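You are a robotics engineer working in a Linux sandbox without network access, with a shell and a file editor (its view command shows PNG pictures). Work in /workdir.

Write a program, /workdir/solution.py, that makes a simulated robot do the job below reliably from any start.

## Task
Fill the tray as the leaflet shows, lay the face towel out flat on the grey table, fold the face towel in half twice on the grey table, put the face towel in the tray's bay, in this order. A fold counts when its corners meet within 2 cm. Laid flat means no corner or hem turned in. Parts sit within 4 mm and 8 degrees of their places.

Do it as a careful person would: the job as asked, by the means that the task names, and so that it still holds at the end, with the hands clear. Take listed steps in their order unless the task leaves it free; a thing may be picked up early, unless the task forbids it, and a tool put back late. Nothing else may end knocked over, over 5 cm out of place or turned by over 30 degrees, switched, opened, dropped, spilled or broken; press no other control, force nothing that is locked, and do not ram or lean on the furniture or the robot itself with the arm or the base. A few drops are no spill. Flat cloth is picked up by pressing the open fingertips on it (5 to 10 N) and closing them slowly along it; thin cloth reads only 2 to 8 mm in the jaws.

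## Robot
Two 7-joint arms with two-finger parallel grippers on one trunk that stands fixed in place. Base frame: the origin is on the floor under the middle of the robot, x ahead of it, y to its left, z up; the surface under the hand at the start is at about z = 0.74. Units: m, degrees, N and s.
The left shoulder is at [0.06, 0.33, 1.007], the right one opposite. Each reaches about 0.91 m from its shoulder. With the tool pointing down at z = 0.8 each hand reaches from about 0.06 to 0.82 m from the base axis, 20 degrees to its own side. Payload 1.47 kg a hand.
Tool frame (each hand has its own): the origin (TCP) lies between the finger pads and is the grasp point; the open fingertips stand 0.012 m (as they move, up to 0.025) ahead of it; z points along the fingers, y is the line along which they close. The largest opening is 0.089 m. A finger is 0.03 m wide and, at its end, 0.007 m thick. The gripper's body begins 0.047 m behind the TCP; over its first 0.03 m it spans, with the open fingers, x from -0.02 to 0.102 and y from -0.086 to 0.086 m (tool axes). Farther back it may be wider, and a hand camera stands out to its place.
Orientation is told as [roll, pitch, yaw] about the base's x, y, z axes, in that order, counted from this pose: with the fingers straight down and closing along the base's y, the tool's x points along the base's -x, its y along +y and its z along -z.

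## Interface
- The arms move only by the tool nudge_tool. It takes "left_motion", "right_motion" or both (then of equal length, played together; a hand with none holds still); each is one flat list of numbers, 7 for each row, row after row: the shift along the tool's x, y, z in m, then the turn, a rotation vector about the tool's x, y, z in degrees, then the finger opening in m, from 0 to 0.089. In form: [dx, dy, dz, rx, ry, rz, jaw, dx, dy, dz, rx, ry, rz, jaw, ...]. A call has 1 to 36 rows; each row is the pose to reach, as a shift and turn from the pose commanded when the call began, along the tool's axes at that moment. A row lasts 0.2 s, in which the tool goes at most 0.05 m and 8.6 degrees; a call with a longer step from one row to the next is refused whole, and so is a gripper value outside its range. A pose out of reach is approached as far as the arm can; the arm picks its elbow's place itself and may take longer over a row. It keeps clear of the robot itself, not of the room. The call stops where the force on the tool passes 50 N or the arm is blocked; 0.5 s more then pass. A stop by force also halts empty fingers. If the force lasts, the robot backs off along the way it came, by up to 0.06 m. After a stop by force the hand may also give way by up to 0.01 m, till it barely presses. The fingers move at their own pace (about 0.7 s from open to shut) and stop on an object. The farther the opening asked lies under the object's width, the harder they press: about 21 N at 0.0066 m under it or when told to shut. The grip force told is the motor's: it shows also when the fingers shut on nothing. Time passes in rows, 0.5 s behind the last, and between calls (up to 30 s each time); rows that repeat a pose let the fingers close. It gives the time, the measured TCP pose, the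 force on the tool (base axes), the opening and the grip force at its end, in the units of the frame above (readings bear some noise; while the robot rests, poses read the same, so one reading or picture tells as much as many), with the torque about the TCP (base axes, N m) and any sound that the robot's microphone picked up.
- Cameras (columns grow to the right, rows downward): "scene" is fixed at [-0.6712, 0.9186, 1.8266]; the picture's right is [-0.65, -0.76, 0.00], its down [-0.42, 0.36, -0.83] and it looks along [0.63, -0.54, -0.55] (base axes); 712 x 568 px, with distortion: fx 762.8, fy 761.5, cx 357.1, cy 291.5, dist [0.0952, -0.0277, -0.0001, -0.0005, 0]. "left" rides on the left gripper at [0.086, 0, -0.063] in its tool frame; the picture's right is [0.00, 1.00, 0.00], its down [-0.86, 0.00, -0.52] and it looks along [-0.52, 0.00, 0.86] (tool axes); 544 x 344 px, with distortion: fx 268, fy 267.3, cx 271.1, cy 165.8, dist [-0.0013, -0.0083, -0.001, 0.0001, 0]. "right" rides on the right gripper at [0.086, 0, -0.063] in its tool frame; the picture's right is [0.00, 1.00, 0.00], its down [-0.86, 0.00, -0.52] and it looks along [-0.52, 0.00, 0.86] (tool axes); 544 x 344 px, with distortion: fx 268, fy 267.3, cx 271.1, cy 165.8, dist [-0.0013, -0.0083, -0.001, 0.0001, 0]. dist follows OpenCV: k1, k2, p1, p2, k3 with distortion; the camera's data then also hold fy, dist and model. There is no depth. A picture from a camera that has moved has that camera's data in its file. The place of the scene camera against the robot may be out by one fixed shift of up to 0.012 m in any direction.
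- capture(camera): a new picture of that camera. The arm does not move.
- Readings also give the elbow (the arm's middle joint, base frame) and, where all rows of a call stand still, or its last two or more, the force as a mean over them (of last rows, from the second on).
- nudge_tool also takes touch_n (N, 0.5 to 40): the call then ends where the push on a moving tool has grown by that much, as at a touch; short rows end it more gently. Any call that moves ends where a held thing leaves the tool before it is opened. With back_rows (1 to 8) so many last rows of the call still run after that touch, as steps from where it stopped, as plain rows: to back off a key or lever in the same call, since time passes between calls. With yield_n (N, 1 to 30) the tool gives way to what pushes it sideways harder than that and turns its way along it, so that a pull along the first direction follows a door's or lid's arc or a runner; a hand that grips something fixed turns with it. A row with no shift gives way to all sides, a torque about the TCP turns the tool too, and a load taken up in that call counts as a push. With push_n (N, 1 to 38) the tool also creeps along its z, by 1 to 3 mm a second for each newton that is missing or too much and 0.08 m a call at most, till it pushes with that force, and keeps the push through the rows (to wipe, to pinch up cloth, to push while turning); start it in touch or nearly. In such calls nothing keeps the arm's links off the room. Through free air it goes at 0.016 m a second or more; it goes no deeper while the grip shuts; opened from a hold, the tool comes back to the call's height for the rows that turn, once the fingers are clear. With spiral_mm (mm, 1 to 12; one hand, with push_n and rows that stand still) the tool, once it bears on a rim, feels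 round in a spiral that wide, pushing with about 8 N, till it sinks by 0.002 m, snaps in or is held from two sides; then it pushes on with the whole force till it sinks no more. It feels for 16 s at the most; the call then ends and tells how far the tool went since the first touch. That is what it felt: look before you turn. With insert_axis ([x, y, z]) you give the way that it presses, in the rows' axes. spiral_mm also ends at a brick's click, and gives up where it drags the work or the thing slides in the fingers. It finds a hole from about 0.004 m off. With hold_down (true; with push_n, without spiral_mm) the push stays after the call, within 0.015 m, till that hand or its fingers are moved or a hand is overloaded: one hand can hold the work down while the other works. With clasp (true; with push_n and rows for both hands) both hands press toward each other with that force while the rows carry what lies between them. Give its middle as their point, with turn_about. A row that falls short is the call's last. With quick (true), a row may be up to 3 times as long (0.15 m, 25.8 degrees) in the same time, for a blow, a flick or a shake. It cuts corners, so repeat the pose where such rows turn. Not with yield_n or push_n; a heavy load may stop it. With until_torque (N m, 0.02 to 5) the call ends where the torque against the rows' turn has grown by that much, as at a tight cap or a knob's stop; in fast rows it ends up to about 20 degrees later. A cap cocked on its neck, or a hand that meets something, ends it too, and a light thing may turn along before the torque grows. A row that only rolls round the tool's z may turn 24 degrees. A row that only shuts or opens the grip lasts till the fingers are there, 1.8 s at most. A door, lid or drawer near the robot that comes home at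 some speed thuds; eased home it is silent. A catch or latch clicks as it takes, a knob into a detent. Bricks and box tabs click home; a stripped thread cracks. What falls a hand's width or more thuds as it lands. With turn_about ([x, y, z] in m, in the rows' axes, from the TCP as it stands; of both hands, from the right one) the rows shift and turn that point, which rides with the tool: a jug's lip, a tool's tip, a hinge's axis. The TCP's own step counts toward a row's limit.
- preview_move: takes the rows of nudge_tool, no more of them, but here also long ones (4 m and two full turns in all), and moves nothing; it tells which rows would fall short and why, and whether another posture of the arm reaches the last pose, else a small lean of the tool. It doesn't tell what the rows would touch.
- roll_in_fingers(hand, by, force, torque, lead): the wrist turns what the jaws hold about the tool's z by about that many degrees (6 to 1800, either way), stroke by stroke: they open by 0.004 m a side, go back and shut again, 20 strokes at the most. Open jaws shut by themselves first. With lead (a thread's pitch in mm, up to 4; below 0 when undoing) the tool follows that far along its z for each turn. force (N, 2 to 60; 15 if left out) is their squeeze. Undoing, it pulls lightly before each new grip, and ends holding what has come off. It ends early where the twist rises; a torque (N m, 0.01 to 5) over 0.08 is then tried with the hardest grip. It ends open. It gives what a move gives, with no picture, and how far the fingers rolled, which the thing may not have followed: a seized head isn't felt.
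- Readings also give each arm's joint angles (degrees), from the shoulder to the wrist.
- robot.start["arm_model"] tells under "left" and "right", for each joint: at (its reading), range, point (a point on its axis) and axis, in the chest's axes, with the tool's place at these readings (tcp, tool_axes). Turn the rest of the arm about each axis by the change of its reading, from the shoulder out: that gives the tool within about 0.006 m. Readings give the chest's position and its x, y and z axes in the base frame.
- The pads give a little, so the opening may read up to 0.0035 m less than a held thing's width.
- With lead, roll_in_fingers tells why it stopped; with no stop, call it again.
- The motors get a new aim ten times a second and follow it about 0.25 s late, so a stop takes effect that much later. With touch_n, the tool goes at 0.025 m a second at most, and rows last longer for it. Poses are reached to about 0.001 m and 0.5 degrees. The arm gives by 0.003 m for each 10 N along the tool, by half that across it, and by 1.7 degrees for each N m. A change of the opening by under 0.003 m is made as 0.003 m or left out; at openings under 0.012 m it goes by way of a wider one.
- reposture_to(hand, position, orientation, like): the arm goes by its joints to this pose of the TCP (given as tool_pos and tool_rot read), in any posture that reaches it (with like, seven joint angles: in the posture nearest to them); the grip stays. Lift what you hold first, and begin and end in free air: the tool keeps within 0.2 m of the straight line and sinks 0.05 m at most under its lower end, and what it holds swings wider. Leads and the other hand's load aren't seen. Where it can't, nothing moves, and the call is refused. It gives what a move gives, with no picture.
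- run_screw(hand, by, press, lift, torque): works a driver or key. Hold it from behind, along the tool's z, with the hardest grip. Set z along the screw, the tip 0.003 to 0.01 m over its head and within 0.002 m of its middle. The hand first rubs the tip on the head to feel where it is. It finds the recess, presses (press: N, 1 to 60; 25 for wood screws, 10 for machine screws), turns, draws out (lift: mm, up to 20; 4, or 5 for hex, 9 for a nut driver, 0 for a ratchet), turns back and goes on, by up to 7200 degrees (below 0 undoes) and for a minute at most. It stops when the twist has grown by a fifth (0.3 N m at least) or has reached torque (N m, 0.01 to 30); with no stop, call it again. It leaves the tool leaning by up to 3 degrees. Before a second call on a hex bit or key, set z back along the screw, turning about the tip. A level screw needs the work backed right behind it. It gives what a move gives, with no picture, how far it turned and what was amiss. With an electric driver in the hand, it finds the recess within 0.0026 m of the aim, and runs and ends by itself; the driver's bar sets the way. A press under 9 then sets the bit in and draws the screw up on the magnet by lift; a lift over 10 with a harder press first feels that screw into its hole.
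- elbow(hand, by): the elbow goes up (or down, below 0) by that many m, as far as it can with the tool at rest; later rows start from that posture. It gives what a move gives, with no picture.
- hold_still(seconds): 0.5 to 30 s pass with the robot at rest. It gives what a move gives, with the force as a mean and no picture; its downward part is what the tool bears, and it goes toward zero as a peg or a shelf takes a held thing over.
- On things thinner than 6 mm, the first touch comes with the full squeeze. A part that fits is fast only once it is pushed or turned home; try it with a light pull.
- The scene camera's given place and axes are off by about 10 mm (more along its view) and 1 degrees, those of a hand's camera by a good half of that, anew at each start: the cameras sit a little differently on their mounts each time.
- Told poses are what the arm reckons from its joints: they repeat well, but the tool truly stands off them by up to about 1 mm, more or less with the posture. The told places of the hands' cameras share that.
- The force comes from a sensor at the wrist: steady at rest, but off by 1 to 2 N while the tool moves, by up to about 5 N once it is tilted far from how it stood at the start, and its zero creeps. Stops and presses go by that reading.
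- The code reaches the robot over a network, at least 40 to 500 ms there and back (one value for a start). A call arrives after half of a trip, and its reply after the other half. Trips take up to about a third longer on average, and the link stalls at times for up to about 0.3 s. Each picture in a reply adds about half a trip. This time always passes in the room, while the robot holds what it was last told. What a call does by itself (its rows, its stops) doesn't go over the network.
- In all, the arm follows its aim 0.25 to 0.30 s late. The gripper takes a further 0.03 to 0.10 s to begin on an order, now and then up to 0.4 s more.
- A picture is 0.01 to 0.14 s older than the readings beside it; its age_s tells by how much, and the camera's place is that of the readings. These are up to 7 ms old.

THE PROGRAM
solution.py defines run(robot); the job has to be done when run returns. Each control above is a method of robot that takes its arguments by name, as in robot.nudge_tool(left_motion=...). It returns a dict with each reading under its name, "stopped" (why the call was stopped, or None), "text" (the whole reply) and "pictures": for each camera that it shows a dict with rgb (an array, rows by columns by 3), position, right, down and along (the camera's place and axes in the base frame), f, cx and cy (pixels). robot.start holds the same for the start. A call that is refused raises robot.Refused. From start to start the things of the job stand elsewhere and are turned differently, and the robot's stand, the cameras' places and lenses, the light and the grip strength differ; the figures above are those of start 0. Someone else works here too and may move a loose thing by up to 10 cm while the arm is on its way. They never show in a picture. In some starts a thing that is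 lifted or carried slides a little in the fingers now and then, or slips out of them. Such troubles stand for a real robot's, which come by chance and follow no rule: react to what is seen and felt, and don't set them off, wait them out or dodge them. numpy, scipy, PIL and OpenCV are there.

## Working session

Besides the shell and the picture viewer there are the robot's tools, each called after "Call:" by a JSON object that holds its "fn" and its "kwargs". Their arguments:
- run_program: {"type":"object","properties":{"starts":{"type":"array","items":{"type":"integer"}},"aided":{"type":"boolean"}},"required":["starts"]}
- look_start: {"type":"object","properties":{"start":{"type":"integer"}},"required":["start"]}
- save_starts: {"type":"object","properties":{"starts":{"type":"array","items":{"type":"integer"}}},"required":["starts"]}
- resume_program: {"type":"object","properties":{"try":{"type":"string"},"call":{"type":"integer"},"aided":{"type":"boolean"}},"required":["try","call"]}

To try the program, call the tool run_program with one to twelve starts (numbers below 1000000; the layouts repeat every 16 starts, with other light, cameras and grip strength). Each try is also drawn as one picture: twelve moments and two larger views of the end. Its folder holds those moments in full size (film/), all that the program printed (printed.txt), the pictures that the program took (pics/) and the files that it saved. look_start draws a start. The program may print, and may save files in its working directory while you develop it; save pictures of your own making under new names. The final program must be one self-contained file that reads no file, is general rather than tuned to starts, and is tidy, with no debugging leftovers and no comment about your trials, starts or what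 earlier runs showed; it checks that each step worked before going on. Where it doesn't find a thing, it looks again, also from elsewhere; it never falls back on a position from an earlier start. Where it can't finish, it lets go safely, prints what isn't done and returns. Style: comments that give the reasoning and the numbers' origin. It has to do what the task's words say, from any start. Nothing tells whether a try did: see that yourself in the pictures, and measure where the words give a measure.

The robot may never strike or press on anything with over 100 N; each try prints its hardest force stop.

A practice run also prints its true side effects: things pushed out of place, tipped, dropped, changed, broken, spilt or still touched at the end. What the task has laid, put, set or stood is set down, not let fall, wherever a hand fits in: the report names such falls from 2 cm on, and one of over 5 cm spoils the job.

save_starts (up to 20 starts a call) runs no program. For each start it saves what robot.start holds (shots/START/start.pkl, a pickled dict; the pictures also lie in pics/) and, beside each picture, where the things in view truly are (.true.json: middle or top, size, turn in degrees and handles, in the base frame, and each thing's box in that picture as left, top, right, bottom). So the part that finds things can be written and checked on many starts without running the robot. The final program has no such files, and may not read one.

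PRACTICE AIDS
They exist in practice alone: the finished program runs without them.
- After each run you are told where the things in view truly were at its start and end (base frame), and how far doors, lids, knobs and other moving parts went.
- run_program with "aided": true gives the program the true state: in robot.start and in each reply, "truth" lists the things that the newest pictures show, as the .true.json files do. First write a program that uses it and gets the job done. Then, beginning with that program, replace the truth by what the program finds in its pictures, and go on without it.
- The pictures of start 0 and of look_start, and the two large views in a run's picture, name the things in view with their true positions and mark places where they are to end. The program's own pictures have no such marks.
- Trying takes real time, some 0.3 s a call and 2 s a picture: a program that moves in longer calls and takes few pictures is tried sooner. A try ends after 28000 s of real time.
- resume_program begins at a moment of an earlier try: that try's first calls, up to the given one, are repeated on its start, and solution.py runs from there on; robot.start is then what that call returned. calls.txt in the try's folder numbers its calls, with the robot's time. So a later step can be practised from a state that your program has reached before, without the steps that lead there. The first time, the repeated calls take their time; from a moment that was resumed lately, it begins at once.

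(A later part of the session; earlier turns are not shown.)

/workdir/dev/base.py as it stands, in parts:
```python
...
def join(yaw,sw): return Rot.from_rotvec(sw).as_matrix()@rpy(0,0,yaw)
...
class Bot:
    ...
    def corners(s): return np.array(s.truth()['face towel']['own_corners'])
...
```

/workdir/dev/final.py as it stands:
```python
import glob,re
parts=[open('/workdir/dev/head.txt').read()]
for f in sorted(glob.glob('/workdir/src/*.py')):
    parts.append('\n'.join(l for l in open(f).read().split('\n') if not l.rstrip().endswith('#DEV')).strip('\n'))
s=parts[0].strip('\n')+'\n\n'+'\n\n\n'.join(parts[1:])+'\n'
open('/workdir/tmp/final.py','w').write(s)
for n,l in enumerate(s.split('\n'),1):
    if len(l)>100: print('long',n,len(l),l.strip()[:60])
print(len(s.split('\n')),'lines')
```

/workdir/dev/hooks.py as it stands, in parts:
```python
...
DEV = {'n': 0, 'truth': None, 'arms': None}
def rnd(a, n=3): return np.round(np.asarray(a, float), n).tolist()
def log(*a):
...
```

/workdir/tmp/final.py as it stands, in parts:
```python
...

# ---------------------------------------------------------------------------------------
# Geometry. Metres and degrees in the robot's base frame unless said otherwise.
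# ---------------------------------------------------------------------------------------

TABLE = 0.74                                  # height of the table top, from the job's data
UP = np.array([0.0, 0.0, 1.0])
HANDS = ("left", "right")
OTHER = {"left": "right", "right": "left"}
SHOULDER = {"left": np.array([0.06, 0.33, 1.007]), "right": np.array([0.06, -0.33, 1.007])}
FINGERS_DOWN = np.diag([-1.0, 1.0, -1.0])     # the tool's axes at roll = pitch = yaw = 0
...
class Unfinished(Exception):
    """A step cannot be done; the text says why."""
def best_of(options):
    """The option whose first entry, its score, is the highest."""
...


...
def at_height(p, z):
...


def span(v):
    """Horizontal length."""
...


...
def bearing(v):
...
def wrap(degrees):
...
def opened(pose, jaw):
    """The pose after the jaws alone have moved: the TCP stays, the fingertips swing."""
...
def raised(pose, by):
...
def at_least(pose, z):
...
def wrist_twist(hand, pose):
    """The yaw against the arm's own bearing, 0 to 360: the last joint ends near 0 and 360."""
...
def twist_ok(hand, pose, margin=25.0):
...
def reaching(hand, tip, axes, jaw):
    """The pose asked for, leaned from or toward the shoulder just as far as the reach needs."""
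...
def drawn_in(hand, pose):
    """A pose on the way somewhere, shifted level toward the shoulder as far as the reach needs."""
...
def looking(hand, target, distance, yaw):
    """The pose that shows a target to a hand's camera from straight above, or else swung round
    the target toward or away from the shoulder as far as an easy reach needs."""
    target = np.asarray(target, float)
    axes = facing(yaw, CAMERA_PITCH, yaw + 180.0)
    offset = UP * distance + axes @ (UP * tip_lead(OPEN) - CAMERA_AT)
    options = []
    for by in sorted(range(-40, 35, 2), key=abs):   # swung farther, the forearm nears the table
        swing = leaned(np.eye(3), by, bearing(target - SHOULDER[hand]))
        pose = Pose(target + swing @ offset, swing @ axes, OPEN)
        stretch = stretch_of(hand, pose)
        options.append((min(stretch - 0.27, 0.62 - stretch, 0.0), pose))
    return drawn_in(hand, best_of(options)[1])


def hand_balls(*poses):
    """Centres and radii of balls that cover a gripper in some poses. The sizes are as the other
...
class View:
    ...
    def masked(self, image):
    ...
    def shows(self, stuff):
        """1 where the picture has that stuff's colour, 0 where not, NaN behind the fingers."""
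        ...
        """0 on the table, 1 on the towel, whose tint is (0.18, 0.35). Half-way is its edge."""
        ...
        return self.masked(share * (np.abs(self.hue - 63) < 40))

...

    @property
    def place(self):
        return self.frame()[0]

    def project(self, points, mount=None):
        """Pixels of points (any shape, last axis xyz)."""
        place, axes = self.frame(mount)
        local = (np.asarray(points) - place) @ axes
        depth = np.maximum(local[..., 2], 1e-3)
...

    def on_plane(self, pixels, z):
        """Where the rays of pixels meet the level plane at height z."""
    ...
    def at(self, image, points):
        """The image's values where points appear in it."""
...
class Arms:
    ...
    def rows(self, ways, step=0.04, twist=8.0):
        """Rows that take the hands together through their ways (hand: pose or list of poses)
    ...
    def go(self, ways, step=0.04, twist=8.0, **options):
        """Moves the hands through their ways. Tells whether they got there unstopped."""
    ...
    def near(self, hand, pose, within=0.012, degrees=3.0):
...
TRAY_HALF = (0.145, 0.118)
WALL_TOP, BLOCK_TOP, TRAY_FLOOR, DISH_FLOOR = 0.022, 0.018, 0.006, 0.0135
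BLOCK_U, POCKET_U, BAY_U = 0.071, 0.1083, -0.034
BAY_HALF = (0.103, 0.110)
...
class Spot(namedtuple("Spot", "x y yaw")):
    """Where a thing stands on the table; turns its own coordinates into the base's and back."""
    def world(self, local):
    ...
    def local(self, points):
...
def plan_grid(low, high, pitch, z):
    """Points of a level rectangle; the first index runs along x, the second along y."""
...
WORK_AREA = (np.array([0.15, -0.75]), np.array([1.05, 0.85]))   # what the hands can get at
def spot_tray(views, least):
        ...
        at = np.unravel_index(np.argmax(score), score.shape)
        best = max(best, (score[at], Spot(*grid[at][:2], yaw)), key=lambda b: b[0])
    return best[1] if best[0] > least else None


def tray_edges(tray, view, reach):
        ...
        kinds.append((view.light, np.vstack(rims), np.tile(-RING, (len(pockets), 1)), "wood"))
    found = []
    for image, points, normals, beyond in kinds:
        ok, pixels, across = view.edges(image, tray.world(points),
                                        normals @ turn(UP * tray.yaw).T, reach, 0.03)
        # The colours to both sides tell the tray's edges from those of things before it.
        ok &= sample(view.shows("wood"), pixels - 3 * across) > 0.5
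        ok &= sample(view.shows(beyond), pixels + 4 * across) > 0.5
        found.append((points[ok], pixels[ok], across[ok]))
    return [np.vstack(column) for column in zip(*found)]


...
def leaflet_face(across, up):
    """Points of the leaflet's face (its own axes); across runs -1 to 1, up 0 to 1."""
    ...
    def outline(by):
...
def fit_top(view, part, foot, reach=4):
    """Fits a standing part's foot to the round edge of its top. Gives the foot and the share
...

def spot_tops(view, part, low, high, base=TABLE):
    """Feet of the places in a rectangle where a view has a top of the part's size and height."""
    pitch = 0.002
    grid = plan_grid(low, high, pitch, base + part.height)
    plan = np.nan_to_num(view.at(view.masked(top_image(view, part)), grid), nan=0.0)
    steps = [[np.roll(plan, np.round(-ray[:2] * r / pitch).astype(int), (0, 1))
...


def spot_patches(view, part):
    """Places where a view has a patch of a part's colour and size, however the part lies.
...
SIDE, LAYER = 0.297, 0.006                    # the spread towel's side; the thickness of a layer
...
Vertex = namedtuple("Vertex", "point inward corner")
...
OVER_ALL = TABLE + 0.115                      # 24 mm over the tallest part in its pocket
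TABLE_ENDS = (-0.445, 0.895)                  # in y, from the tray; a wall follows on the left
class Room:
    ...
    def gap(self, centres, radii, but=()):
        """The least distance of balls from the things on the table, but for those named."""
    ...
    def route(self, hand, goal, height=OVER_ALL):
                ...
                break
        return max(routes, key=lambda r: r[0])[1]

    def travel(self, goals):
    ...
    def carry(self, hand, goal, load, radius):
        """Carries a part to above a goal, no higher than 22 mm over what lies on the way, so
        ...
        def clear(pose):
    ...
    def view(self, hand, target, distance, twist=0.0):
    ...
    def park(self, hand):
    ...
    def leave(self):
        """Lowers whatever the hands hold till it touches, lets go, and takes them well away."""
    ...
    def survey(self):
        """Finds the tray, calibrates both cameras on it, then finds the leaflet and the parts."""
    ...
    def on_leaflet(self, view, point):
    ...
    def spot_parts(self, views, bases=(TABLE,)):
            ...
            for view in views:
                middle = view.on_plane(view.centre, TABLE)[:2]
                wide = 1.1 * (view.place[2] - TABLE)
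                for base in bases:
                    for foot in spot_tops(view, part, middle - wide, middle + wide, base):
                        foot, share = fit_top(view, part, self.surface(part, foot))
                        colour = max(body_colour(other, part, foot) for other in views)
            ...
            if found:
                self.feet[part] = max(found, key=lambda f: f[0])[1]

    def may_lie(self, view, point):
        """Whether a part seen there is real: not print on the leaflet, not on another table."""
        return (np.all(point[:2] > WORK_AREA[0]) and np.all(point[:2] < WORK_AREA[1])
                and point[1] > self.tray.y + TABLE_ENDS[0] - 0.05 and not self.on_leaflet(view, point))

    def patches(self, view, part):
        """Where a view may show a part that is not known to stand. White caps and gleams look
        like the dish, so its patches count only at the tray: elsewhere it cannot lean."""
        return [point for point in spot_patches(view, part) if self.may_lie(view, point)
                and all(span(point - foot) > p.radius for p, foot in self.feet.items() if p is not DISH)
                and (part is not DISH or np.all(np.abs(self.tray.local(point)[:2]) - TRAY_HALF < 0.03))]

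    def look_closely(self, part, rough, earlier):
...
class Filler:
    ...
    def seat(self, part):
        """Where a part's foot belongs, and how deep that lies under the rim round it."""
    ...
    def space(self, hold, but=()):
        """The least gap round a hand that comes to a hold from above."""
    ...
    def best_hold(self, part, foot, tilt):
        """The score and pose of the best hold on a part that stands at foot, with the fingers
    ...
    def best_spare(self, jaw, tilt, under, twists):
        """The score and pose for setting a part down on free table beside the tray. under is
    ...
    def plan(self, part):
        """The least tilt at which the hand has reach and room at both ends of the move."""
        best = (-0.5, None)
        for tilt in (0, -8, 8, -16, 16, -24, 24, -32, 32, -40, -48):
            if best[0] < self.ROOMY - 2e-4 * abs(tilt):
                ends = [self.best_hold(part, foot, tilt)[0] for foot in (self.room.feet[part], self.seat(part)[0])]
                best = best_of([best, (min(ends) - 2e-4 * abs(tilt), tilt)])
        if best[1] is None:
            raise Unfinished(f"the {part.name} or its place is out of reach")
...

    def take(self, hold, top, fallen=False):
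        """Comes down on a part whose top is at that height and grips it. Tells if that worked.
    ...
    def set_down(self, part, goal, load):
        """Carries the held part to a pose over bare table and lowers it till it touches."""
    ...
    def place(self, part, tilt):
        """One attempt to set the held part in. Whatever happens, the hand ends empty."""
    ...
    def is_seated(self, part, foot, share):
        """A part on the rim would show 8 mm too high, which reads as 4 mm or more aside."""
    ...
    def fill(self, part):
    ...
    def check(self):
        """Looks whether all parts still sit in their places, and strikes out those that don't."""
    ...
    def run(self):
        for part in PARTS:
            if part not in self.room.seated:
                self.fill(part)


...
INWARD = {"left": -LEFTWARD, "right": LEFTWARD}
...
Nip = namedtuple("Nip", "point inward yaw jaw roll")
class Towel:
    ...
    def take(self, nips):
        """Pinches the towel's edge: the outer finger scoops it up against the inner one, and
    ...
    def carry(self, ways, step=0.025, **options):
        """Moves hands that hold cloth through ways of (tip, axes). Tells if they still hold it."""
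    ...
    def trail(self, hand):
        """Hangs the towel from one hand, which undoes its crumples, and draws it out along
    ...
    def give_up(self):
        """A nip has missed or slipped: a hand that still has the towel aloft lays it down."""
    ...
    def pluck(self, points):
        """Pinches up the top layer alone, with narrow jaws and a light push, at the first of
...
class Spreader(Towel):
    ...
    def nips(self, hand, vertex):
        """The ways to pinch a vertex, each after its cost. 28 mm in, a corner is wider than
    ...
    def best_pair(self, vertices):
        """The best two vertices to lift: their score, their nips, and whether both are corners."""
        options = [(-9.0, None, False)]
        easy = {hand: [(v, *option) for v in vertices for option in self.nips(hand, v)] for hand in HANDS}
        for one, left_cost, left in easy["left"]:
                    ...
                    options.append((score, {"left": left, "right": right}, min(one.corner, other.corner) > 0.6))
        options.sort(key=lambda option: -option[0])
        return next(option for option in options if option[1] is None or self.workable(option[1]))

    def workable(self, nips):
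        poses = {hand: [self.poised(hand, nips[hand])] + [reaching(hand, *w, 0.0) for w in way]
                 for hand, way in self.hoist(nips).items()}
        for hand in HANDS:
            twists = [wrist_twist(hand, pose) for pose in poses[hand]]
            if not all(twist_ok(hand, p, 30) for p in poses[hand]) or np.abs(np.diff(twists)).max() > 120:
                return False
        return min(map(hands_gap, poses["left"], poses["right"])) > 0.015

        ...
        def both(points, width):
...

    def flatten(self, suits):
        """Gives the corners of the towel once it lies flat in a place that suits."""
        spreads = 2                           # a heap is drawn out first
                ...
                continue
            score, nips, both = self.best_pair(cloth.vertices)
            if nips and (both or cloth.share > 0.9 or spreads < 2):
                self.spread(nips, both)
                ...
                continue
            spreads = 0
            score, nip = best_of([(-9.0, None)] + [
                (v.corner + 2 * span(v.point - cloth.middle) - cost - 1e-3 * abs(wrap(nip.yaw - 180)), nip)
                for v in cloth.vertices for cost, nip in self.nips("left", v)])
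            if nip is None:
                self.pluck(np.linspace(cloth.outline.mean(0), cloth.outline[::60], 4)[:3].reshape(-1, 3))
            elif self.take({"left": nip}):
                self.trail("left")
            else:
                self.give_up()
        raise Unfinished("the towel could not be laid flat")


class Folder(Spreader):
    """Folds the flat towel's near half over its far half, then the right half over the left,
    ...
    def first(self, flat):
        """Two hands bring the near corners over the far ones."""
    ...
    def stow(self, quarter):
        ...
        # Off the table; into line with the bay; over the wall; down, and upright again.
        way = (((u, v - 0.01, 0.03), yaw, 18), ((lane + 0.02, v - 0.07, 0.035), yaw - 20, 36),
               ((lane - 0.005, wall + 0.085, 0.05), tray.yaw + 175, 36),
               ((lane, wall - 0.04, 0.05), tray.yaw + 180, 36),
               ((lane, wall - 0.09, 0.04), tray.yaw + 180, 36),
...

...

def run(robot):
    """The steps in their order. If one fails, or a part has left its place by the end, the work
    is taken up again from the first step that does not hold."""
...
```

```bash
cd /workdir && cp -r src dev/src_058b && python3 dev/final.py >/dev/null; awk 'length>100 {print NR": "$0}' tmp/final.py; grep -n "DEV" src/*.py | grep -v '#DEV$'; cat dev/full.py; cat tmp/dry.py
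```

```text
196:     return float((np.linalg.norm(centres[:, None] - others, axis=2) - radii[:, None] - their_radii).min())
322:         normal *= np.sign(np.sum(normal * (self.project(points + 1e-4 * outward) - here), 1))[:, None]
328:         nudge = np.clip((after - before) / np.maximum(4 * peak - 2 * before - 2 * after, 1e-6), -1, 1)
517:     wood = sum(np.nan_to_num(v.at(2 * v.shows("wood") + v.purple - 1, grid)) for v in views).clip(-1, 1)
586:         light, strength = (view.at(view.masked(image), grid) for image in (view.light, view.strength))
589:         breaks = np.maximum(breaks, np.sum(step > 0.15, 1) / np.maximum(np.isfinite(step).sum(1), 100))
605:         return np.vstack([leaflet_face(along, -by), leaflet_face(-1 - by, up), leaflet_face(1 + by, up)])
620:             score = sum(np.nan_to_num(v.at(image, placed)) for v, image in zip(views, lines)) @ weights
672:     pitch, middle, wide = 0.002, view.on_plane(view.centre, TABLE)[:2], 1.1 * (view.place[2] - TABLE)
704:     return axis + 180 * (sum(np.nansum(v.at(v.white, one) - v.at(v.white, other)) for v in views) < 0)
778:         points = ndimage.gaussian_filter1d(grid[rim[:, 0, 1], rim[:, 0, 0]], 1.0, axis=0, mode="wrap")
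782:         self.outline = np.column_stack([np.interp(np.arange(0, run[-1], pitch), run, c) for c in points.T])
789:             self.weave.append(view.masked(fine / np.sqrt(cv2.GaussianBlur(fine ** 2, (0, 0), 3.0) + 1e-6)))
814:         for k in np.flatnonzero((bend > 30) & (bend == ndimage.maximum_filter1d(bend, 41, mode="wrap"))):
824:                    max(near[2] - TABLE - LAYER - 0.002, 0) / 0.003, max(far[2] - TABLE - LAYER, 0) / 0.016]
825:             found.append(Vertex(near - inward * 0.012, inward, float(np.exp(-np.sum(np.square(odd)) / 2))))
874:         sunk = u < BLOCK_U or any(np.hypot(u - POCKET_U, v - p.pocket) < p.radius / 2 for p in PARTS)
945:         low = [start] + [drawn_in(hand, p) for p in self.arms.rows({hand: [halfway, goal]}, 0.025)[hand]]
946:         lifts = [next((h for h in np.arange(0.01, 0.125, 0.01) if clear(raised(p, h))), 0.12) for p in low]
1004:         for x, distance, twist in ((-0.14, 0.3, 70), (0.2, 0.45, 0), (-0.14, 0.3, -70), (0.3, 0.45, 40)):
1057:                 and point[1] > self.tray.y + TABLE_ENDS[0] - 0.05 and not self.on_leaflet(view, point))
1063:                 and all(span(point - foot) > p.radius for p, foot in self.feet.items() if p is not DISH)
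1064:                 and (part is not DISH or np.all(np.abs(self.tray.local(point)[:2]) - TRAY_HALF < 0.03))]
1067:         """Seen aslant, a standing part and a fallen one look alike, so looks from straight above."""
1068:         twist = 0 if span(rough - SHOULDER["right"]) > 0.45 else 125   # this puts the wrist farther out
1081:         places = ([foot] if share > 0.35 else []) + near   # leaning, it keeps some of its round edge
1091:             (0.2, -0.22, 0.4, 0), (-0.05, -0.25, 0.36, 60), (0.0, 0.0, 0.36, -50), (0.1, -0.36, 0.3, -50),
1151:         return self.room.gap(*hand_balls(hold, *[raised(loose, h) for h in (0, 0.02, 0.05, 0.1)]), but)
1154:         """Scores a hold in metres of room, less a little for a twisted wrist. -1 is out of reach."""
1158:         return min(self.space(hold, but), self.ROOMY) - 2e-5 * abs(wrist_twist(self.HAND, hold) - 180)
1173:         for spot in self.room.tray.world(plan_grid((-0.04, -0.32), (0.2, -0.19), 0.06, 0.0)).reshape(-1, 3):
1186:                 ends = [self.best_hold(part, foot, tilt)[0] for foot in (self.room.feet[part], self.seat(part)[0])]
1250:         ways += [(flip, tilt, tilt, [t for t in (50, 90, 180, 270, 310) if abs(wrap(t - flip)) >= 130])
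1330:             self.set_down(part, self.best_spare(hold.jaw, tilt, -up * part.grip, (90, 135, 180, 225, 270))[1], load)
1358:                 doubtful = [p for p in doubtful if not self.is_seated(p, *fit_top(view, p, room.feet[p]))]
1395:             self.arms.go({"left": first._replace(tip=first.tip + np.r_[np.subtract(shift, shifts[0]), 0.0])})
1457:             closing = [opened(here, jaw) for jaw in np.r_[np.linspace(here.jaw, 0.004, 7)[1:], 0, 0]]
1475:         ways = {hand: [reaching(hand, tip, axes, 0.0) for tip, axes in way] for hand, way in ways.items()}
1487:             ways[hand] = [at_least(here._replace(tip=here.tip + away * 0.02), z) for z in (TABLE + 0.05, OVER_ALL)]
1545:                 nip = Nip(vertex.point + vertex.inward * 0.028, inward, bearing(inward) + by, 0.05, 6.0)
1562:                 yaw = nips[hand].yaw + f * wrap(90 - line) - f * wrap(2 * (nips[hand].yaw - line)) / 2
1571:         easy = {hand: [(v, *option) for v in vertices for option in self.nips(hand, v)] for hand in HANDS}
1575:                 # Corners over a side apart are opposite ones: they leave the other two in one place.
1580:                     options.append((score, {"left": left, "right": right}, min(one.corner, other.corner) > 0.6))
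1589:             if not all(twist_ok(hand, p, 30) for p in poses[hand]) or np.abs(np.diff(twists)).max() > 120:
1613:             return {hand: [(p - INWARD[hand] * width / 2, axes[hand]) for p in points] for hand in HANDS}
1618:         if not (self.take(nips) and self.carry(ways) and self.carry(both([middle], 0.42), 0.002, touch_n=3.0)):
1650:                 (v.corner + 2 * span(v.point - cloth.middle) - cost - 1e-3 * abs(wrap(nip.yaw - 180)), nip)
1653:                 self.pluck(np.linspace(cloth.outline.mean(0), cloth.outline[::60], 4)[:3].reshape(-1, 3))
1773:                ((lane, end, 0.03), tray.yaw + 180, 36), ((lane, end + 0.01, 0.024), tray.yaw + 180, 0))
1791:         if floor and (np.abs(self.room.tray.local(corners)[:, :2] - [BAY_U, 0]) - BAY_HALF).max() > 0.003:
1827:             undone = "the tray is not filled" + ("" if stowed else ", the towel is not folded in its bay")
1844:     print(f"Not done: {undone}." if undone else "The tray is filled and the folded towel is in its bay.")
CAP=1; P['cap']=1300
import sys; sys.path[:0]=['/workdir','/workdir/dev']
from mock import Mock
import solution as s
from solution import *
s.LOG=sys.stdout
for tray,edge,lf in ((Spot(.445,-.166,0),.25,.652),(Spot(.445,-.166,0),.25,.684),(Spot(.395,-.118,0),.2,.628),(Spot(.595,-.066,0),.4,.804),(Spot(.444,-.267,0),.25,.688),(Spot(.495,-.216,0),.3,.705)):
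  a=Arms(Mock()); a.look=lambda h:None; room=Room(a); room.tray=tray; room.edge=edge; room.leaflet=Spot(lf,tray.y+.28,0); F=Folder(room); room.refind_tray=lambda h:None; y,x,far=F.site(True); print('SITE',tray,rnd([y,x,far])); x-=.02
  flat=np.array([[x,y-.15,.743],[x+.3,y-.15,.743],[x+.3,y+.15,.743],[x,y+.15,.743]])
  F.met={2:[flat[2]]}; print(F.suits(flat),F.first(flat)); half=flat.copy(); half[[0,3],0]+=.15; print(F.second(half)); q=half.copy(); q[[0,1],1]+=.15
  print(F.stow(q)); F.pluck([tray.world([0,.04,0])]); room.leave(); print(a.now['t'])
```

```bash
cd /workdir && cat > tmp/tidy.py <<'EOF'
import glob
files={f:open(f).read() for f in sorted(glob.glob('/workdir/src/*.py'))}
def rep(a,b):
    hits=[f for f,s in files.items() if a in s]
    assert len(hits)==1 and files[hits[0]].count(a)==1,(a,hits)
    files[hits[0]]=files[hits[0]].replace(a,b)
rep('''    return float((np.linalg.norm(centres[:, None] - others, axis=2) - radii[:, None] - their_radii).min())
''','''    apart = np.linalg.norm(centres[:, None] - others, axis=2)
    return float((apart - radii[:, None] - their_radii).min())
''')
rep('''        normal *= np.sign(np.sum(normal * (self.project(points + 1e-4 * outward) - here), 1))[:, None]
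''','''        beyond = self.project(points + 1e-4 * outward) - here
        normal *= np.sign(np.sum(normal * beyond, 1))[:, None]
''')
rep('''        nudge = np.clip((after - before) / np.maximum(4 * peak - 2 * before - 2 * after, 1e-6), -1, 1)
''','''        curve = np.maximum(4 * peak - 2 * before - 2 * after, 1e-6)
        nudge = np.clip((after - before) / curve, -1, 1)   # the top of the parabola through them
''')
rep('''    wood = sum(np.nan_to_num(v.at(2 * v.shows("wood") + v.purple - 1, grid)) for v in views).clip(-1, 1)
    grey = sum(np.nan_to_num(v.at(v.shows("grey"), grid)) for v in views).clip(0, 1)
''','''    wood = sum(np.nan_to_num(v.at(2 * v.shows("wood") + v.purple - 1, grid)) for v in views)
    grey = sum(np.nan_to_num(v.at(v.shows("grey"), grid)) for v in views)
    wood, grey = wood.clip(-1, 1), grey.clip(0, 1)
''')
rep('''        best = max(best, (score[at], Spot(*grid[at][:2], yaw)), key=lambda b: b[0])
''','''        best = best_of([best, (score[at], Spot(*grid[at][:2], yaw))])
''')
rep('''        light, strength = (view.at(view.masked(image), grid) for image in (view.light, view.strength))
''','''        light, strength = (view.at(view.masked(i), grid) for i in (view.light, view.strength))
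''')
rep('''        breaks = np.maximum(breaks, np.sum(step > 0.15, 1) / np.maximum(np.isfinite(step).sum(1), 100))
''','''        in_sight = np.maximum(np.isfinite(step).sum(1), 100)
        breaks = np.maximum(breaks, np.sum(step > 0.15, 1) / in_sight)
''')
rep('''        return np.vstack([leaflet_face(along, -by), leaflet_face(-1 - by, up), leaflet_face(1 + by, up)])
''','''        sides = [leaflet_face(-1 - by, up), leaflet_face(1 + by, up)]
        return np.vstack([leaflet_face(along, -by), *sides])
''')
rep('''            score = sum(np.nan_to_num(v.at(image, placed)) for v, image in zip(views, lines)) @ weights
''','''            score = sum(np.nan_to_num(v.at(i, placed)) for v, i in zip(views, lines)) @ weights
''')
rep('''    pitch, middle, wide = 0.002, view.on_plane(view.centre, TABLE)[:2], 1.1 * (view.place[2] - TABLE)
    grid = plan_grid(middle - wide, middle + wide, pitch, TABLE + 0.022)
''','''    pitch = 0.002
    grid = plan_grid(*view.ground, pitch, TABLE + 0.022)
''')
rep('''    def project(self, points, mount=None):
''','''    @property
    def ground(self):
        """Opposite corners of a square that covers the table in the picture."""
        middle, wide = self.on_plane(self.centre, TABLE)[:2], 1.1 * (self.place[2] - TABLE)
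        return middle - wide, middle + wide

    def project(self, points, mount=None):
''')
rep('''def spot_tops(view, part, low, high, base=TABLE):
    """Feet of the places in a rectangle where a view has a top of the part's size and height."""
    pitch = 0.002
    grid = plan_grid(low, high, pitch, base + part.height)
''','''def spot_tops(view, part, base):
    """Feet of the places where a view has a top of the part's size and height over a base."""
    pitch = 0.002
    grid = plan_grid(*view.ground, pitch, base + part.height)
''')
rep('''                middle = view.on_plane(view.centre, TABLE)[:2]
                wide = 1.1 * (view.place[2] - TABLE)
                for base in bases:
                    for foot in spot_tops(view, part, middle - wide, middle + wide, base):
''','''                for base in bases:
                    for foot in spot_tops(view, part, base):
''')
rep('''    return axis + 180 * (sum(np.nansum(v.at(v.white, one) - v.at(v.white, other)) for v in views) < 0)
''','''    whiter = sum(np.nansum(v.at(v.white, one) - v.at(v.white, other)) for v in views)
    return axis if whiter >= 0 else axis + 180
''')
rep('''        points = ndimage.gaussian_filter1d(grid[rim[:, 0, 1], rim[:, 0, 0]], 1.0, axis=0, mode="wrap")
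''','''        points = grid[rim[:, 0, 1], rim[:, 0, 0]]
        points = ndimage.gaussian_filter1d(points, 1.0, axis=0, mode="wrap")
''')
rep('''        self.outline = np.column_stack([np.interp(np.arange(0, run[-1], pitch), run, c) for c in points.T])
''','''        steps = np.arange(0, run[-1], pitch)
        self.outline = np.column_stack([np.interp(steps, run, column) for column in points.T])
''')
rep('''            self.weave.append(view.masked(fine / np.sqrt(cv2.GaussianBlur(fine ** 2, (0, 0), 3.0) + 1e-6)))
''','''            contrast = np.sqrt(cv2.GaussianBlur(fine ** 2, (0, 0), 3.0) + 1e-6)
            self.weave.append(view.masked(fine / contrast))
''')
rep('''        found = []
        for k in np.flatnonzero((bend > 30) & (bend == ndimage.maximum_filter1d(bend, 41, mode="wrap"))):
''','''        sharpest = bend == ndimage.maximum_filter1d(bend, 41, mode="wrap")
        found = []
        for k in np.flatnonzero(sharpest & (bend > 30)):
''')
rep('''                   max(near[2] - TABLE - LAYER - 0.002, 0) / 0.003, max(far[2] - TABLE - LAYER, 0) / 0.016]
            found.append(Vertex(near - inward * 0.012, inward, float(np.exp(-np.sum(np.square(odd)) / 2))))
''','''                   max(near[2] - TABLE - LAYER - 0.002, 0) / 0.003,
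                   max(far[2] - TABLE - LAYER, 0) / 0.016]
            corner = float(np.exp(-np.sum(np.square(odd)) / 2))
            found.append(Vertex(near - inward * 0.012, inward, corner))
''')
rep('''        sunk = u < BLOCK_U or any(np.hypot(u - POCKET_U, v - p.pocket) < p.radius / 2 for p in PARTS)
        return at_height(point, TABLE + (TRAY_FLOOR if sunk else BLOCK_TOP))
''','''        in_pocket = any(np.hypot(u - POCKET_U, v - p.pocket) < p.radius / 2 for p in PARTS)
        return at_height(point, TABLE + (TRAY_FLOOR if u < BLOCK_U or in_pocket else BLOCK_TOP))
''')
rep('''        return max(routes, key=lambda r: r[0])[1]
''','''        return best_of(routes)[1]
''')
rep('''                self.feet[part] = max(found, key=lambda f: f[0])[1]
''','''                self.feet[part] = best_of(found)[1]
''')
rep('''        low = [start] + [drawn_in(hand, p) for p in self.arms.rows({hand: [halfway, goal]}, 0.025)[hand]]
        lifts = [next((h for h in np.arange(0.01, 0.125, 0.01) if clear(raised(p, h))), 0.12) for p in low]
''','''        across = self.arms.rows({hand: [halfway, goal]}, 0.025)[hand]
        low = [start] + [drawn_in(hand, p) for p in across]
        heights = np.arange(0.01, 0.125, 0.01)
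        lifts = [next((h for h in heights if clear(raised(p, h))), 0.12) for p in low]
''')
rep('''        for x, distance, twist in ((-0.14, 0.3, 70), (0.2, 0.45, 0), (-0.14, 0.3, -70), (0.3, 0.45, 40)):
            if not (self.leaflet if x > 0 else edge):
                self.park("right")
                wide.append(self.view("left", self.tray.world([x, 0.3, 0]), distance, twist))
''','''        # If need be, further looks: behind the tray for the leaflet, before it for the edge.
        for u, distance, twist in ((-0.14, 0.3, 70), (0.2, 0.45, 0),
                                   (-0.14, 0.3, -70), (0.3, 0.45, 40)):
            if not (self.leaflet if u > 0 else edge):
                self.park("right")
                wide.append(self.view("left", self.tray.world([u, 0.3, 0]), distance, twist))
''')
rep('''        return (np.all(point[:2] > WORK_AREA[0]) and np.all(point[:2] < WORK_AREA[1])
                and point[1] > self.tray.y + TABLE_ENDS[0] - 0.05 and not self.on_leaflet(view, point))
''','''        return (np.all(point[:2] > WORK_AREA[0]) and np.all(point[:2] < WORK_AREA[1])
                and point[1] > self.tray.y + TABLE_ENDS[0] - 0.05
                and not self.on_leaflet(view, point))
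''')
rep('''        return [point for point in spot_patches(view, part) if self.may_lie(view, point)
                and all(span(point - foot) > p.radius for p, foot in self.feet.items() if p is not DISH)
                and (part is not DISH or np.all(np.abs(self.tray.local(point)[:2]) - TRAY_HALF < 0.03))]
''','''        found = []
        for point in spot_patches(view, part):
            taken = any(span(point - f) <= p.radius for p, f in self.feet.items() if p is not DISH)
            at_tray = np.all(np.abs(self.tray.local(point)[:2]) - TRAY_HALF < 0.03)
            if self.may_lie(view, point) and not taken and (at_tray or part is not DISH):
                found.append(point)
        return found
''')
rep('''        """Seen aslant, a standing part and a fallen one look alike, so looks from straight above."""
        twist = 0 if span(rough - SHOULDER["right"]) > 0.45 else 125   # this puts the wrist farther out
''','''        """Seen aslant, a standing part and a fallen one look alike, so looks from straight above.
        Near the shoulder, that takes a twist which puts the wrist farther out."""
        twist = 0 if span(rough - SHOULDER["right"]) > 0.45 else 125
''')
rep('''        places = ([foot] if share > 0.35 else []) + near   # leaning, it keeps some of its round edge
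''','''        places = ([foot] if share > 0.35 else []) + near   # leaning, it keeps some round edge
''')
rep('''            (0.2, -0.22, 0.4, 0), (-0.05, -0.25, 0.36, 60), (0.0, 0.0, 0.36, -50), (0.1, -0.36, 0.3, -50),
            (-0.12, -0.2, 0.3, -70), (0.3, -0.1, 0.36, 30), (0.1, 0.2, 0.4, 0))]
''','''            (0.2, -0.22, 0.4, 0), (-0.05, -0.25, 0.36, 60), (0.0, 0.0, 0.36, -50),
            (0.1, -0.36, 0.3, -50), (-0.12, -0.2, 0.3, -70), (0.3, -0.1, 0.36, 30),
            (0.1, 0.2, 0.4, 0))]
''')
rep('''        return self.room.gap(*hand_balls(hold, *[raised(loose, h) for h in (0, 0.02, 0.05, 0.1)]), but)
''','''        descent = [raised(loose, h) for h in (0, 0.02, 0.05, 0.1)]
        return self.room.gap(*hand_balls(hold, *descent), but)
''')
rep('''        """Scores a hold in metres of room, less a little for a twisted wrist. -1 is out of reach."""
''','''        """Scores a hold in metres of room, less a little for a twisted wrist; -1 out of reach."""
''')
rep('''        return min(self.space(hold, but), self.ROOMY) - 2e-5 * abs(wrist_twist(self.HAND, hold) - 180)
''','''        twist = abs(wrist_twist(self.HAND, hold) - 180)
        return min(self.space(hold, but), self.ROOMY) - 2e-5 * twist
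''')
rep('''        options = []
        for spot in self.room.tray.world(plan_grid((-0.04, -0.32), (0.2, -0.19), 0.06, 0.0)).reshape(-1, 3):
''','''        beside, options = plan_grid((-0.04, -0.32), (0.2, -0.19), 0.06, 0.0).reshape(-1, 3), []
        for spot in self.room.tray.world(beside):
''')
rep('''        best = (-0.5, None)
        for tilt in (0, -8, 8, -16, 16, -24, 24, -32, 32, -40, -48):
            if best[0] < self.ROOMY - 2e-4 * abs(tilt):
                ends = [self.best_hold(part, foot, tilt)[0] for foot in (self.room.feet[part], self.seat(part)[0])]
                best = best_of([best, (min(ends) - 2e-4 * abs(tilt), tilt)])
''','''        ends, best = (self.room.feet[part], self.seat(part)[0]), (-0.5, None)
        for tilt in (0, -8, 8, -16, 16, -24, 24, -32, 32, -40, -48):
            cost = 2e-4 * abs(tilt)           # 5 degrees of tilt have to gain 1 mm of room
            if best[0] < self.ROOMY - cost:
                worst = min(self.best_hold(part, foot, tilt)[0] for foot in ends)
                best = best_of([best, (worst - cost, tilt)])
''')
rep('''        ways += [(flip, tilt, tilt, [t for t in (50, 90, 180, 270, 310) if abs(wrap(t - flip)) >= 130])
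                 for tilt in (0, -25, 20) for flip in range(0, 360, 90 if lying else 30)]
''','''        for tilt in (0, -25, 20):
            for flip in range(0, 360, 90 if lying else 30):
                twists = [t for t in (50, 90, 180, 270, 310) if abs(wrap(t - flip)) >= 130]
                ways.append((flip, tilt, tilt, twists))
''')
rep('''            self.set_down(part, self.best_spare(hold.jaw, tilt, -up * part.grip, (90, 135, 180, 225, 270))[1], load)
''','''            spare = self.best_spare(hold.jaw, tilt, -up * part.grip, range(90, 271, 45))[1]
            self.set_down(part, spare, load)
''')
rep('''                doubtful = [p for p in doubtful if not self.is_seated(p, *fit_top(view, p, room.feet[p]))]
''','''                doubtful = [part for part in doubtful
                            if not self.is_seated(part, *fit_top(view, part, room.feet[part]))]
''')
rep('''        for part in PARTS:
            if part not in self.room.seated:
                self.fill(part)
''','''        """Sets in what is missing, till a last look shows every part in its place."""
        for _ in range(3):
            for part in PARTS:
                if part not in self.room.seated:
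                    self.fill(part)
            if self.check():
                return
        raise Unfinished("not all parts are seen in their places")
''')
rep('''            self.arms.go({"left": first._replace(tip=first.tip + np.r_[np.subtract(shift, shifts[0]), 0.0])})
''','''            self.arms.go({"left": first._replace(tip=first.tip + np.r_[shift - shifts[0], 0.0])})
''')
rep('''            closing = [opened(here, jaw) for jaw in np.r_[np.linspace(here.jaw, 0.004, 7)[1:], 0, 0]]
''','''            jaws = np.r_[np.linspace(here.jaw, 0.004, 7)[1:], 0, 0]
            closing = [opened(here, jaw) for jaw in jaws]
''')
rep('''        ways = {hand: [reaching(hand, tip, axes, 0.0) for tip, axes in way] for hand, way in ways.items()}
''','''        ways = {hand: [reaching(hand, *point, 0.0) for point in way] for hand, way in ways.items()}
''')
rep('''            ways[hand] = [at_least(here._replace(tip=here.tip + away * 0.02), z) for z in (TABLE + 0.05, OVER_ALL)]
            ways[hand] = [reaching(hand, *pose) for pose in ways[hand]]
''','''            aside = here._replace(tip=here.tip + away * 0.02)
            ways[hand] = [reaching(hand, *at_least(aside, z)) for z in (TABLE + 0.05, OVER_ALL)]
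''')
rep('''        found = []
        for askew in (0, -18, 18, -35, 35):
''','''        point, found = vertex.point + vertex.inward * 0.028, []
        for askew in (0, -18, 18, -35, 35):
''')
rep('''                nip = Nip(vertex.point + vertex.inward * 0.028, inward, bearing(inward) + by, 0.05, 6.0)
''','''                nip = Nip(point, inward, bearing(inward) + by, 0.05, 6.0)
''')
rep('''                yaw = nips[hand].yaw + f * wrap(90 - line) - f * wrap(2 * (nips[hand].yaw - line)) / 2
''','''                askew = wrap(2 * (nips[hand].yaw - line)) / 2
                yaw = nips[hand].yaw + f * (wrap(90 - line) - askew)
''')
rep('''        easy = {hand: [(v, *option) for v in vertices for option in self.nips(hand, v)] for hand in HANDS}
''','''        easy = {hand: [(v, *option) for v in vertices for option in self.nips(hand, v)]
                for hand in HANDS}
''')
rep('''                # Corners over a side apart are opposite ones: they leave the other two in one place.
''','''                # Corners over a side apart are opposite ones, and would hang the others together.
''')
rep('''                    options.append((score, {"left": left, "right": right}, min(one.corner, other.corner) > 0.6))
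''','''                    both = min(one.corner, other.corner) > 0.6
                    options.append((score, {"left": left, "right": right}, both))
''')
rep('''    def workable(self, nips):
''','''    def workable(self, nips):
        """Whether the wrists can follow the hoist, and the hands keep clear of each other."""
''')
rep('''            twists = [wrist_twist(hand, pose) for pose in poses[hand]]
            if not all(twist_ok(hand, p, 30) for p in poses[hand]) or np.abs(np.diff(twists)).max() > 120:
''','''            turns = np.abs(np.diff([wrist_twist(hand, pose) for pose in poses[hand]]))
            if not all(twist_ok(hand, pose, 30) for pose in poses[hand]) or turns.max() > 120:
''')
rep('''            return {hand: [(p - INWARD[hand] * width / 2, axes[hand]) for p in points] for hand in HANDS}
''','''            return {h: [(p - INWARD[h] * width / 2, axes[h]) for p in points] for h in HANDS}
''')
rep('''        if not (self.take(nips) and self.carry(ways) and self.carry(both([middle], 0.42), 0.002, touch_n=3.0)):
            return self.give_up()
''','''        if not (self.take(nips) and self.carry(ways)
                and self.carry(both([middle], 0.42), 0.002, touch_n=3.0)):
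            return self.give_up()
''')
rep('''            spreads = 0
            score, nip = best_of([(-9.0, None)] + [
                (v.corner + 2 * span(v.point - cloth.middle) - cost - 1e-3 * abs(wrap(nip.yaw - 180)), nip)
                for v in cloth.vertices for cost, nip in self.nips("left", v)])
            log('trail %.2f' % score, nip and (rnd(nip.point), round(nip.yaw)))  #DEV
            if nip is None:
                self.pluck(np.linspace(cloth.outline.mean(0), cloth.outline[::60], 4)[:3].reshape(-1, 3))
            elif self.take({"left": nip}):
                self.trail("left")
            else:
                self.give_up()
        raise''','''            spreads = 0
            self.draw_out(cloth)
        raise''')
rep('''    def flatten(self, suits):
''','''    def draw_out(self, cloth):
        """Trails the towel by the vertex that is likeliest a corner and lies farthest out."""
        options = [(-9.0, None)]
        for vertex in cloth.vertices:
            merit = vertex.corner + 2 * span(vertex.point - cloth.middle)
            options += [(merit - cost - 1e-3 * abs(wrap(nip.yaw - 180)), nip)
                        for cost, nip in self.nips("left", vertex)]
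        nip = best_of(options)[1]
        log('trail %.2f' % best_of(options)[0], nip and (rnd(nip.point), round(nip.yaw)))  #DEV
        if nip is None:
            within = np.linspace(cloth.outline.mean(0), cloth.outline[::60], 4)[:3]
            self.pluck(within.reshape(-1, 3))
        elif self.take({"left": nip}):
            self.trail("left")
        else:
            self.give_up()

    def flatten(self, suits):
''')
rep('''            score, nips, both = self.best_pair(cloth.vertices)
            log('pair %.2f' % score, nips and''','''            nips, both = self.best_pair(cloth.vertices)
            log('pair', both, nips and''')
rep('''        """The best two vertices to lift: their score, their nips, and whether both are corners."""
''','''        """The nips for the best two vertices to lift, and whether both are corners."""
''')
rep('''        options = [(-9.0, None, False)]
''','''        options = []
''')
rep('''        options.sort(key=lambda option: -option[0])
        return next(option for option in options if option[1] is None or self.workable(option[1]))
''','''        for _, nips, both in sorted(options, key=lambda option: -option[0]):
            if self.workable(nips):
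                return nips, both
        return None, False
''')
rep('''        way = (((u, v - 0.01, 0.03), yaw, 18), ((lane + 0.02, v - 0.07, 0.035), yaw - 20, 36),
''','''        way = (((u, v - 0.01, 0.03), yaw, 18),
               ((lane + 0.02, v - 0.07, 0.035), yaw - 20, 36),
''')
rep('''               ((lane, end, 0.03), tray.yaw + 180, 36), ((lane, end + 0.01, 0.024), tray.yaw + 180, 0))
''','''               ((lane, end, 0.03), tray.yaw + 180, 36),
               ((lane, end + 0.01, 0.024), tray.yaw + 180, 0))
''')
rep('''        if floor and (np.abs(self.room.tray.local(corners)[:, :2] - [BAY_U, 0]) - BAY_HALF).max() > 0.003:
''','''        out_of_bay = np.abs(self.room.tray.local(corners)[:, :2] - [BAY_U, 0]) - BAY_HALF
        if floor and out_of_bay.max() > 0.003:
''')
rep('''            undone = "the tray is not filled" + ("" if stowed else ", the towel is not folded in its bay")
            room.leave() if room.edge else room.survey()
            Filler(room).run()
            if not stowed:
                undone = "the towel is not folded in its bay"
                Folder(room).run()
                stowed = True
            undone = "not all parts are seen in their places"
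            if Filler(room).check():
                undone = None
                break
        except (Unfinished, robot.Refused) as reason:
            undone += f" ({reason})"
        log('UNFINISHED', undone)  #DEV
''','''            undone = [UNFILLED] if stowed else [UNFILLED, UNSTOWED]
            if room.edge is None:
                room.survey()
            else:
                room.leave()
            Filler(room).run()
            if not stowed:
                undone = [UNSTOWED]
                Folder(room).run()
                undone, stowed = [UNFILLED], True
                Filler(room).run()            # the work on the towel may have unseated a part
            report = "The tray is filled and the folded towel lies in its bay."
            break
        except (Unfinished, robot.Refused) as reason:
            report = f"Not done: {' and '.join(undone)} ({reason})."
        log('UNFINISHED', report)  #DEV
''')
rep('''    print(f"Not done: {undone}." if undone else "The tray is filled and the folded towel is in its bay.")
''','''    print(report)
''')
rep('''def run(robot):
''','''# ---------------------------------------------------------------------------------------
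# The job
# ---------------------------------------------------------------------------------------

UNFILLED, UNSTOWED = "the tray is not filled", "the towel does not lie folded in its bay"


def run(robot):
''')
for f,s in files.items(): open(f,'w').write(s)
EOF
python3 tmp/tidy.py && python3 dev/final.py && cat dev/hooks.py | head -80; cat dev/mock.py | head -60
```

```text
1913 lines
# ======== development hooks (not part of the final program) ========
import os, pickle, time, re
LOG = open('log.txt', 'w')
_m = re.search(r'start(\d+)', os.getcwd()); START = int(_m.group(1)) if _m else 0
DEV = {'n': 0, 'truth': None, 'arms': None}
def rnd(a, n=3): return np.round(np.asarray(a, float), n).tolist()
def log(*a):
    t = DEV['arms'].now['t'] if DEV['arms'] else 0
    print('[%d %.0fs]' % (DEV['n'], t), *a, file=LOG, flush=True)
def truth():
    t = DEV['truth']
    return None if t is None else {x['name']: x for x in (t['things'] if isinstance(t, dict) else t)}
_call, _go = Arms.call, Arms.go
def call(self, control, **k):
    DEV['arms'] = self
    try:
        r = _call(self, control, **k)
    except Exception as e:
        log('REFUSED', control, e); raise
    DEV['n'] += 1
    if 'truth' in r: DEV['truth'] = r['truth']
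    if control!='capture': print(DEV['n'],r['left_joint angles'],r['right_joint angles'],r['left_tool_pos'],r['right_tool_pos'],file=open('joints.txt','a'))
    for h in HANDS:
        e = r.get(h + '_elbow')
        if e is not None and control != 'capture' and e[2] < .92: log('LOW ELBOW', h, e, r[h + '_joint angles'])
    if r.get('stopped') and 'as was asked' not in r['stopped']: log('STOP', r['stopped'][:150])
    for l in r['text'].split('\n'):
        if 'out of reach' in l or 'sound' in l.lower() or 'heard' in l.lower(): log('TEXT', l[:220], self.now['left_joint angles'] if l.startswith('left') else self.now['right_joint angles'])
    if control == 'capture':
        h = k['camera']; p = dict(r['pictures'][h]); p['truth'] = truth(); p['hand'] = h
        if h != 'scene': p['mount'] = self.mount[h].copy(); p['pose'] = tuple(self.pose(h))
        pickle.dump(p, open('p%03d_%s.pkl' % (DEV['n'], h), 'wb'))
    return r
Arms.call = call

TN=dict(zip([p.name for p in PARTS],['small soap dish','round guest soap','foot soak jar','lip balm stick','body oil bottle','bath foam bottle']))
def devpart(arms,what,part,foot,share,*more):
    T=truth(); t=T.get(TN[part.name]) if T else None
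    log(what,part.name,rnd(foot),'share %.2f'%share,'' if t is None else 'true-est %s tilt %s'%(rnd((np.array(t['centre'])-UP*part.height/2-foot)*1e3,1),t.get('tilt')),*more)

def true_corners():
    T=truth(); t=T and T.get('face towel'); return None if not t else np.array(t['own_corners'])
def devtowel(arms,hand):
    C=true_corners()
    if C is None: return ''
    d=C-arms.pose(hand).tip; k=np.argmin(np.linalg.norm(d,axis=1)); return 'corner%d %s'%(k,rnd(d[k]*1e3,0))
def devcloth(cloth,vertices=()):
    C=true_corners(); DEV['look']=DEV.get('look',0)+1
    log('LOOK',DEV['look'],'share %.2f'%cloth.share,'' if C is None else ('open',truth()['face towel']['lies_open'],'sides',rnd(np.linalg.norm(C-np.roll(C,1,0),axis=1))))
    v=cloth.views[1]; g=plan_grid(cloth.middle[:2]-.24,cloth.middle[:2]+.24,.0012,TABLE+.003)[::-1,::-1]
    ims=[np.stack([w.at(w.masked(w.rgb[...,k]),g) for k in (2,1,0)],-1) for w in cloth.views]
    im=ims[1]
    for o in (ims[0],ims[2]): im=np.where(np.isnan(im),o,im)
    im=np.ascontiguousarray(np.clip(np.nan_to_num(im)*130,0,255).astype(np.uint8)); px=lambda p:(int((g[0,0,1]-p[1])/.0012),int((g[0,0,0]-p[0])/.0012))
    cv2.polylines(im,[np.array([px(p) for p in cloth.outline[::3]])],True,(0,255,0),1)
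    for i,x in enumerate(vertices):
        cv2.line(im,px(x.point),px(x.point+x.inward*.028),(255,255,255),1); cv2.putText(im,'%.2f'%x.corner,tuple(np.array(px(x.point-x.inward*.018))+[-14,4]),0,.42,(0,0,0),1,cv2.LINE_AA)
        print(START,DEV['look'],rnd(cloth.notes[i],1),round(x.corner,2),None if C is None else round(1e3*min(span(c-x.point) for c in C)),file=open('vertices.txt','a'))
    for c in ([] if C is None else C): cv2.circle(im,px(c),4,(0,255,255),1)
    cv2.putText(im,'%d/%d %.2f'%(START,DEV['look'],cloth.share),(3,392),0,.6,(0,255,255),2); cv2.imwrite('look%02d.png'%DEV['look'],im)

def restore(robot,folder):
    import glob,ast
    a=Arms(robot); DEV['truth']=robot.start.get('truth'); DEV['arms']=a; room=Room(a)
    for h in HANDS: a.mount[h][:]=pickle.load(open(sorted(glob.glob('/workdir/runs/%s/p*_%s.pkl'%(folder,h)))[-1],'rb'))['mount']
    m=re.search(r'tray (\[.*?\]) edge (\S+) leaflet (\[.*?\])',open('/workdir/runs/%s/log.txt'%folder).read())
    room.tray=Spot(*ast.literal_eval(m[1])); room.edge=float(m[2]); room.leaflet=Spot(*ast.literal_eval(m[3]))
    return a,room
def counter():
    f='/workdir/tmp/counter'; n=int(open(f).read()); open(f,'w').write(str(n+1)); return n
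P={}
def name_corners(flat):
    DEV["spin"]=0
    C=true_corners()
    if C is not None: DEV['order']=[int(np.argmin([span(c-f) for c in C])) for f in flat]; DEV['flat']=C[DEV['order']]
def layers(tag,n=2):
    C=true_corners()
    if C is None or 'order' not in DEV: return
    nr,fr,fl,nl=C[DEV['order']]; mm=lambda v:[int(round(x*1e3)) for x in v]
    if n==1: log(tag,'R',mm(nr-fr),'L',mm(nl-fl))
import numpy as np
from scipy.spatial.transform import Rotation as R
FD=np.diag([-1.,1,-1])
class Mock:
    class Refused(Exception): pass
    def __init__(s):
        s.p={'left':np.array([.43,.15,1.03]),'right':np.array([.47,-.3,1.03])}; s.A={h:FD.copy() for h in s.p}; s.w={h:.089 for h in s.p}; s.t=0; s.start=s.reply()
    def reply(s):
        r={'t':s.t,'stopped':None,'text':''}
        for h in s.p:
            sh=np.array([.06,.33 if h=='left' else -.33]); b=np.degrees(np.arctan2(*(s.p[h][:2]-sh)[::-1])); x=-s.A[h][:,0]; yaw=np.degrees(np.arctan2(x[1],x[0]))
            j=((yaw-b)%360-180)*(1 if h=='left' else -1)
            r.update({h+'_tool_pos':s.p[h].copy(),h+'_tool_rot':R.from_matrix(s.A[h]@FD).as_euler('xyz',degrees=True),h+'_width':s.w[h],h+'_ft_force':[0,0,0],h+'_elbow':[.06,.33,1.3],h+'_joint angles':[0,0,0,0,0,0,j]})
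        return r
    def nudge_tool(s,**k):
        for h in s.p:
            if h+'_motion' in k:
                rows=np.array(k[h+'_motion']).reshape(-1,7); assert len(rows)<=36; prev=np.zeros(7)
                for r in rows:
                    d=np.linalg.norm(r[:3]-prev[:3]); a=np.degrees((R.from_rotvec(prev[3:6],degrees=True).inv()*R.from_rotvec(r[3:6],degrees=True)).magnitude())
                    if d>.05 or a>8.6: raise s.Refused('row %.3f %.1f'%(d,a))
                    prev=r
                s.p[h]=s.p[h]+s.A[h]@r[:3]; s.A[h]=s.A[h]@R.from_rotvec(r[3:6],degrees=True).as_matrix(); s.w[h]=max(r[6],.008); n=len(rows)
        s.t+=.2*n+.8; return s.reply()
    def reposture_to(s,hand,position,orientation,like): s.p[hand]=np.array(position); s.A[hand]=R.from_euler('xyz',orientation,degrees=True).as_matrix()@FD; print('reposture'); return s.reply()
```

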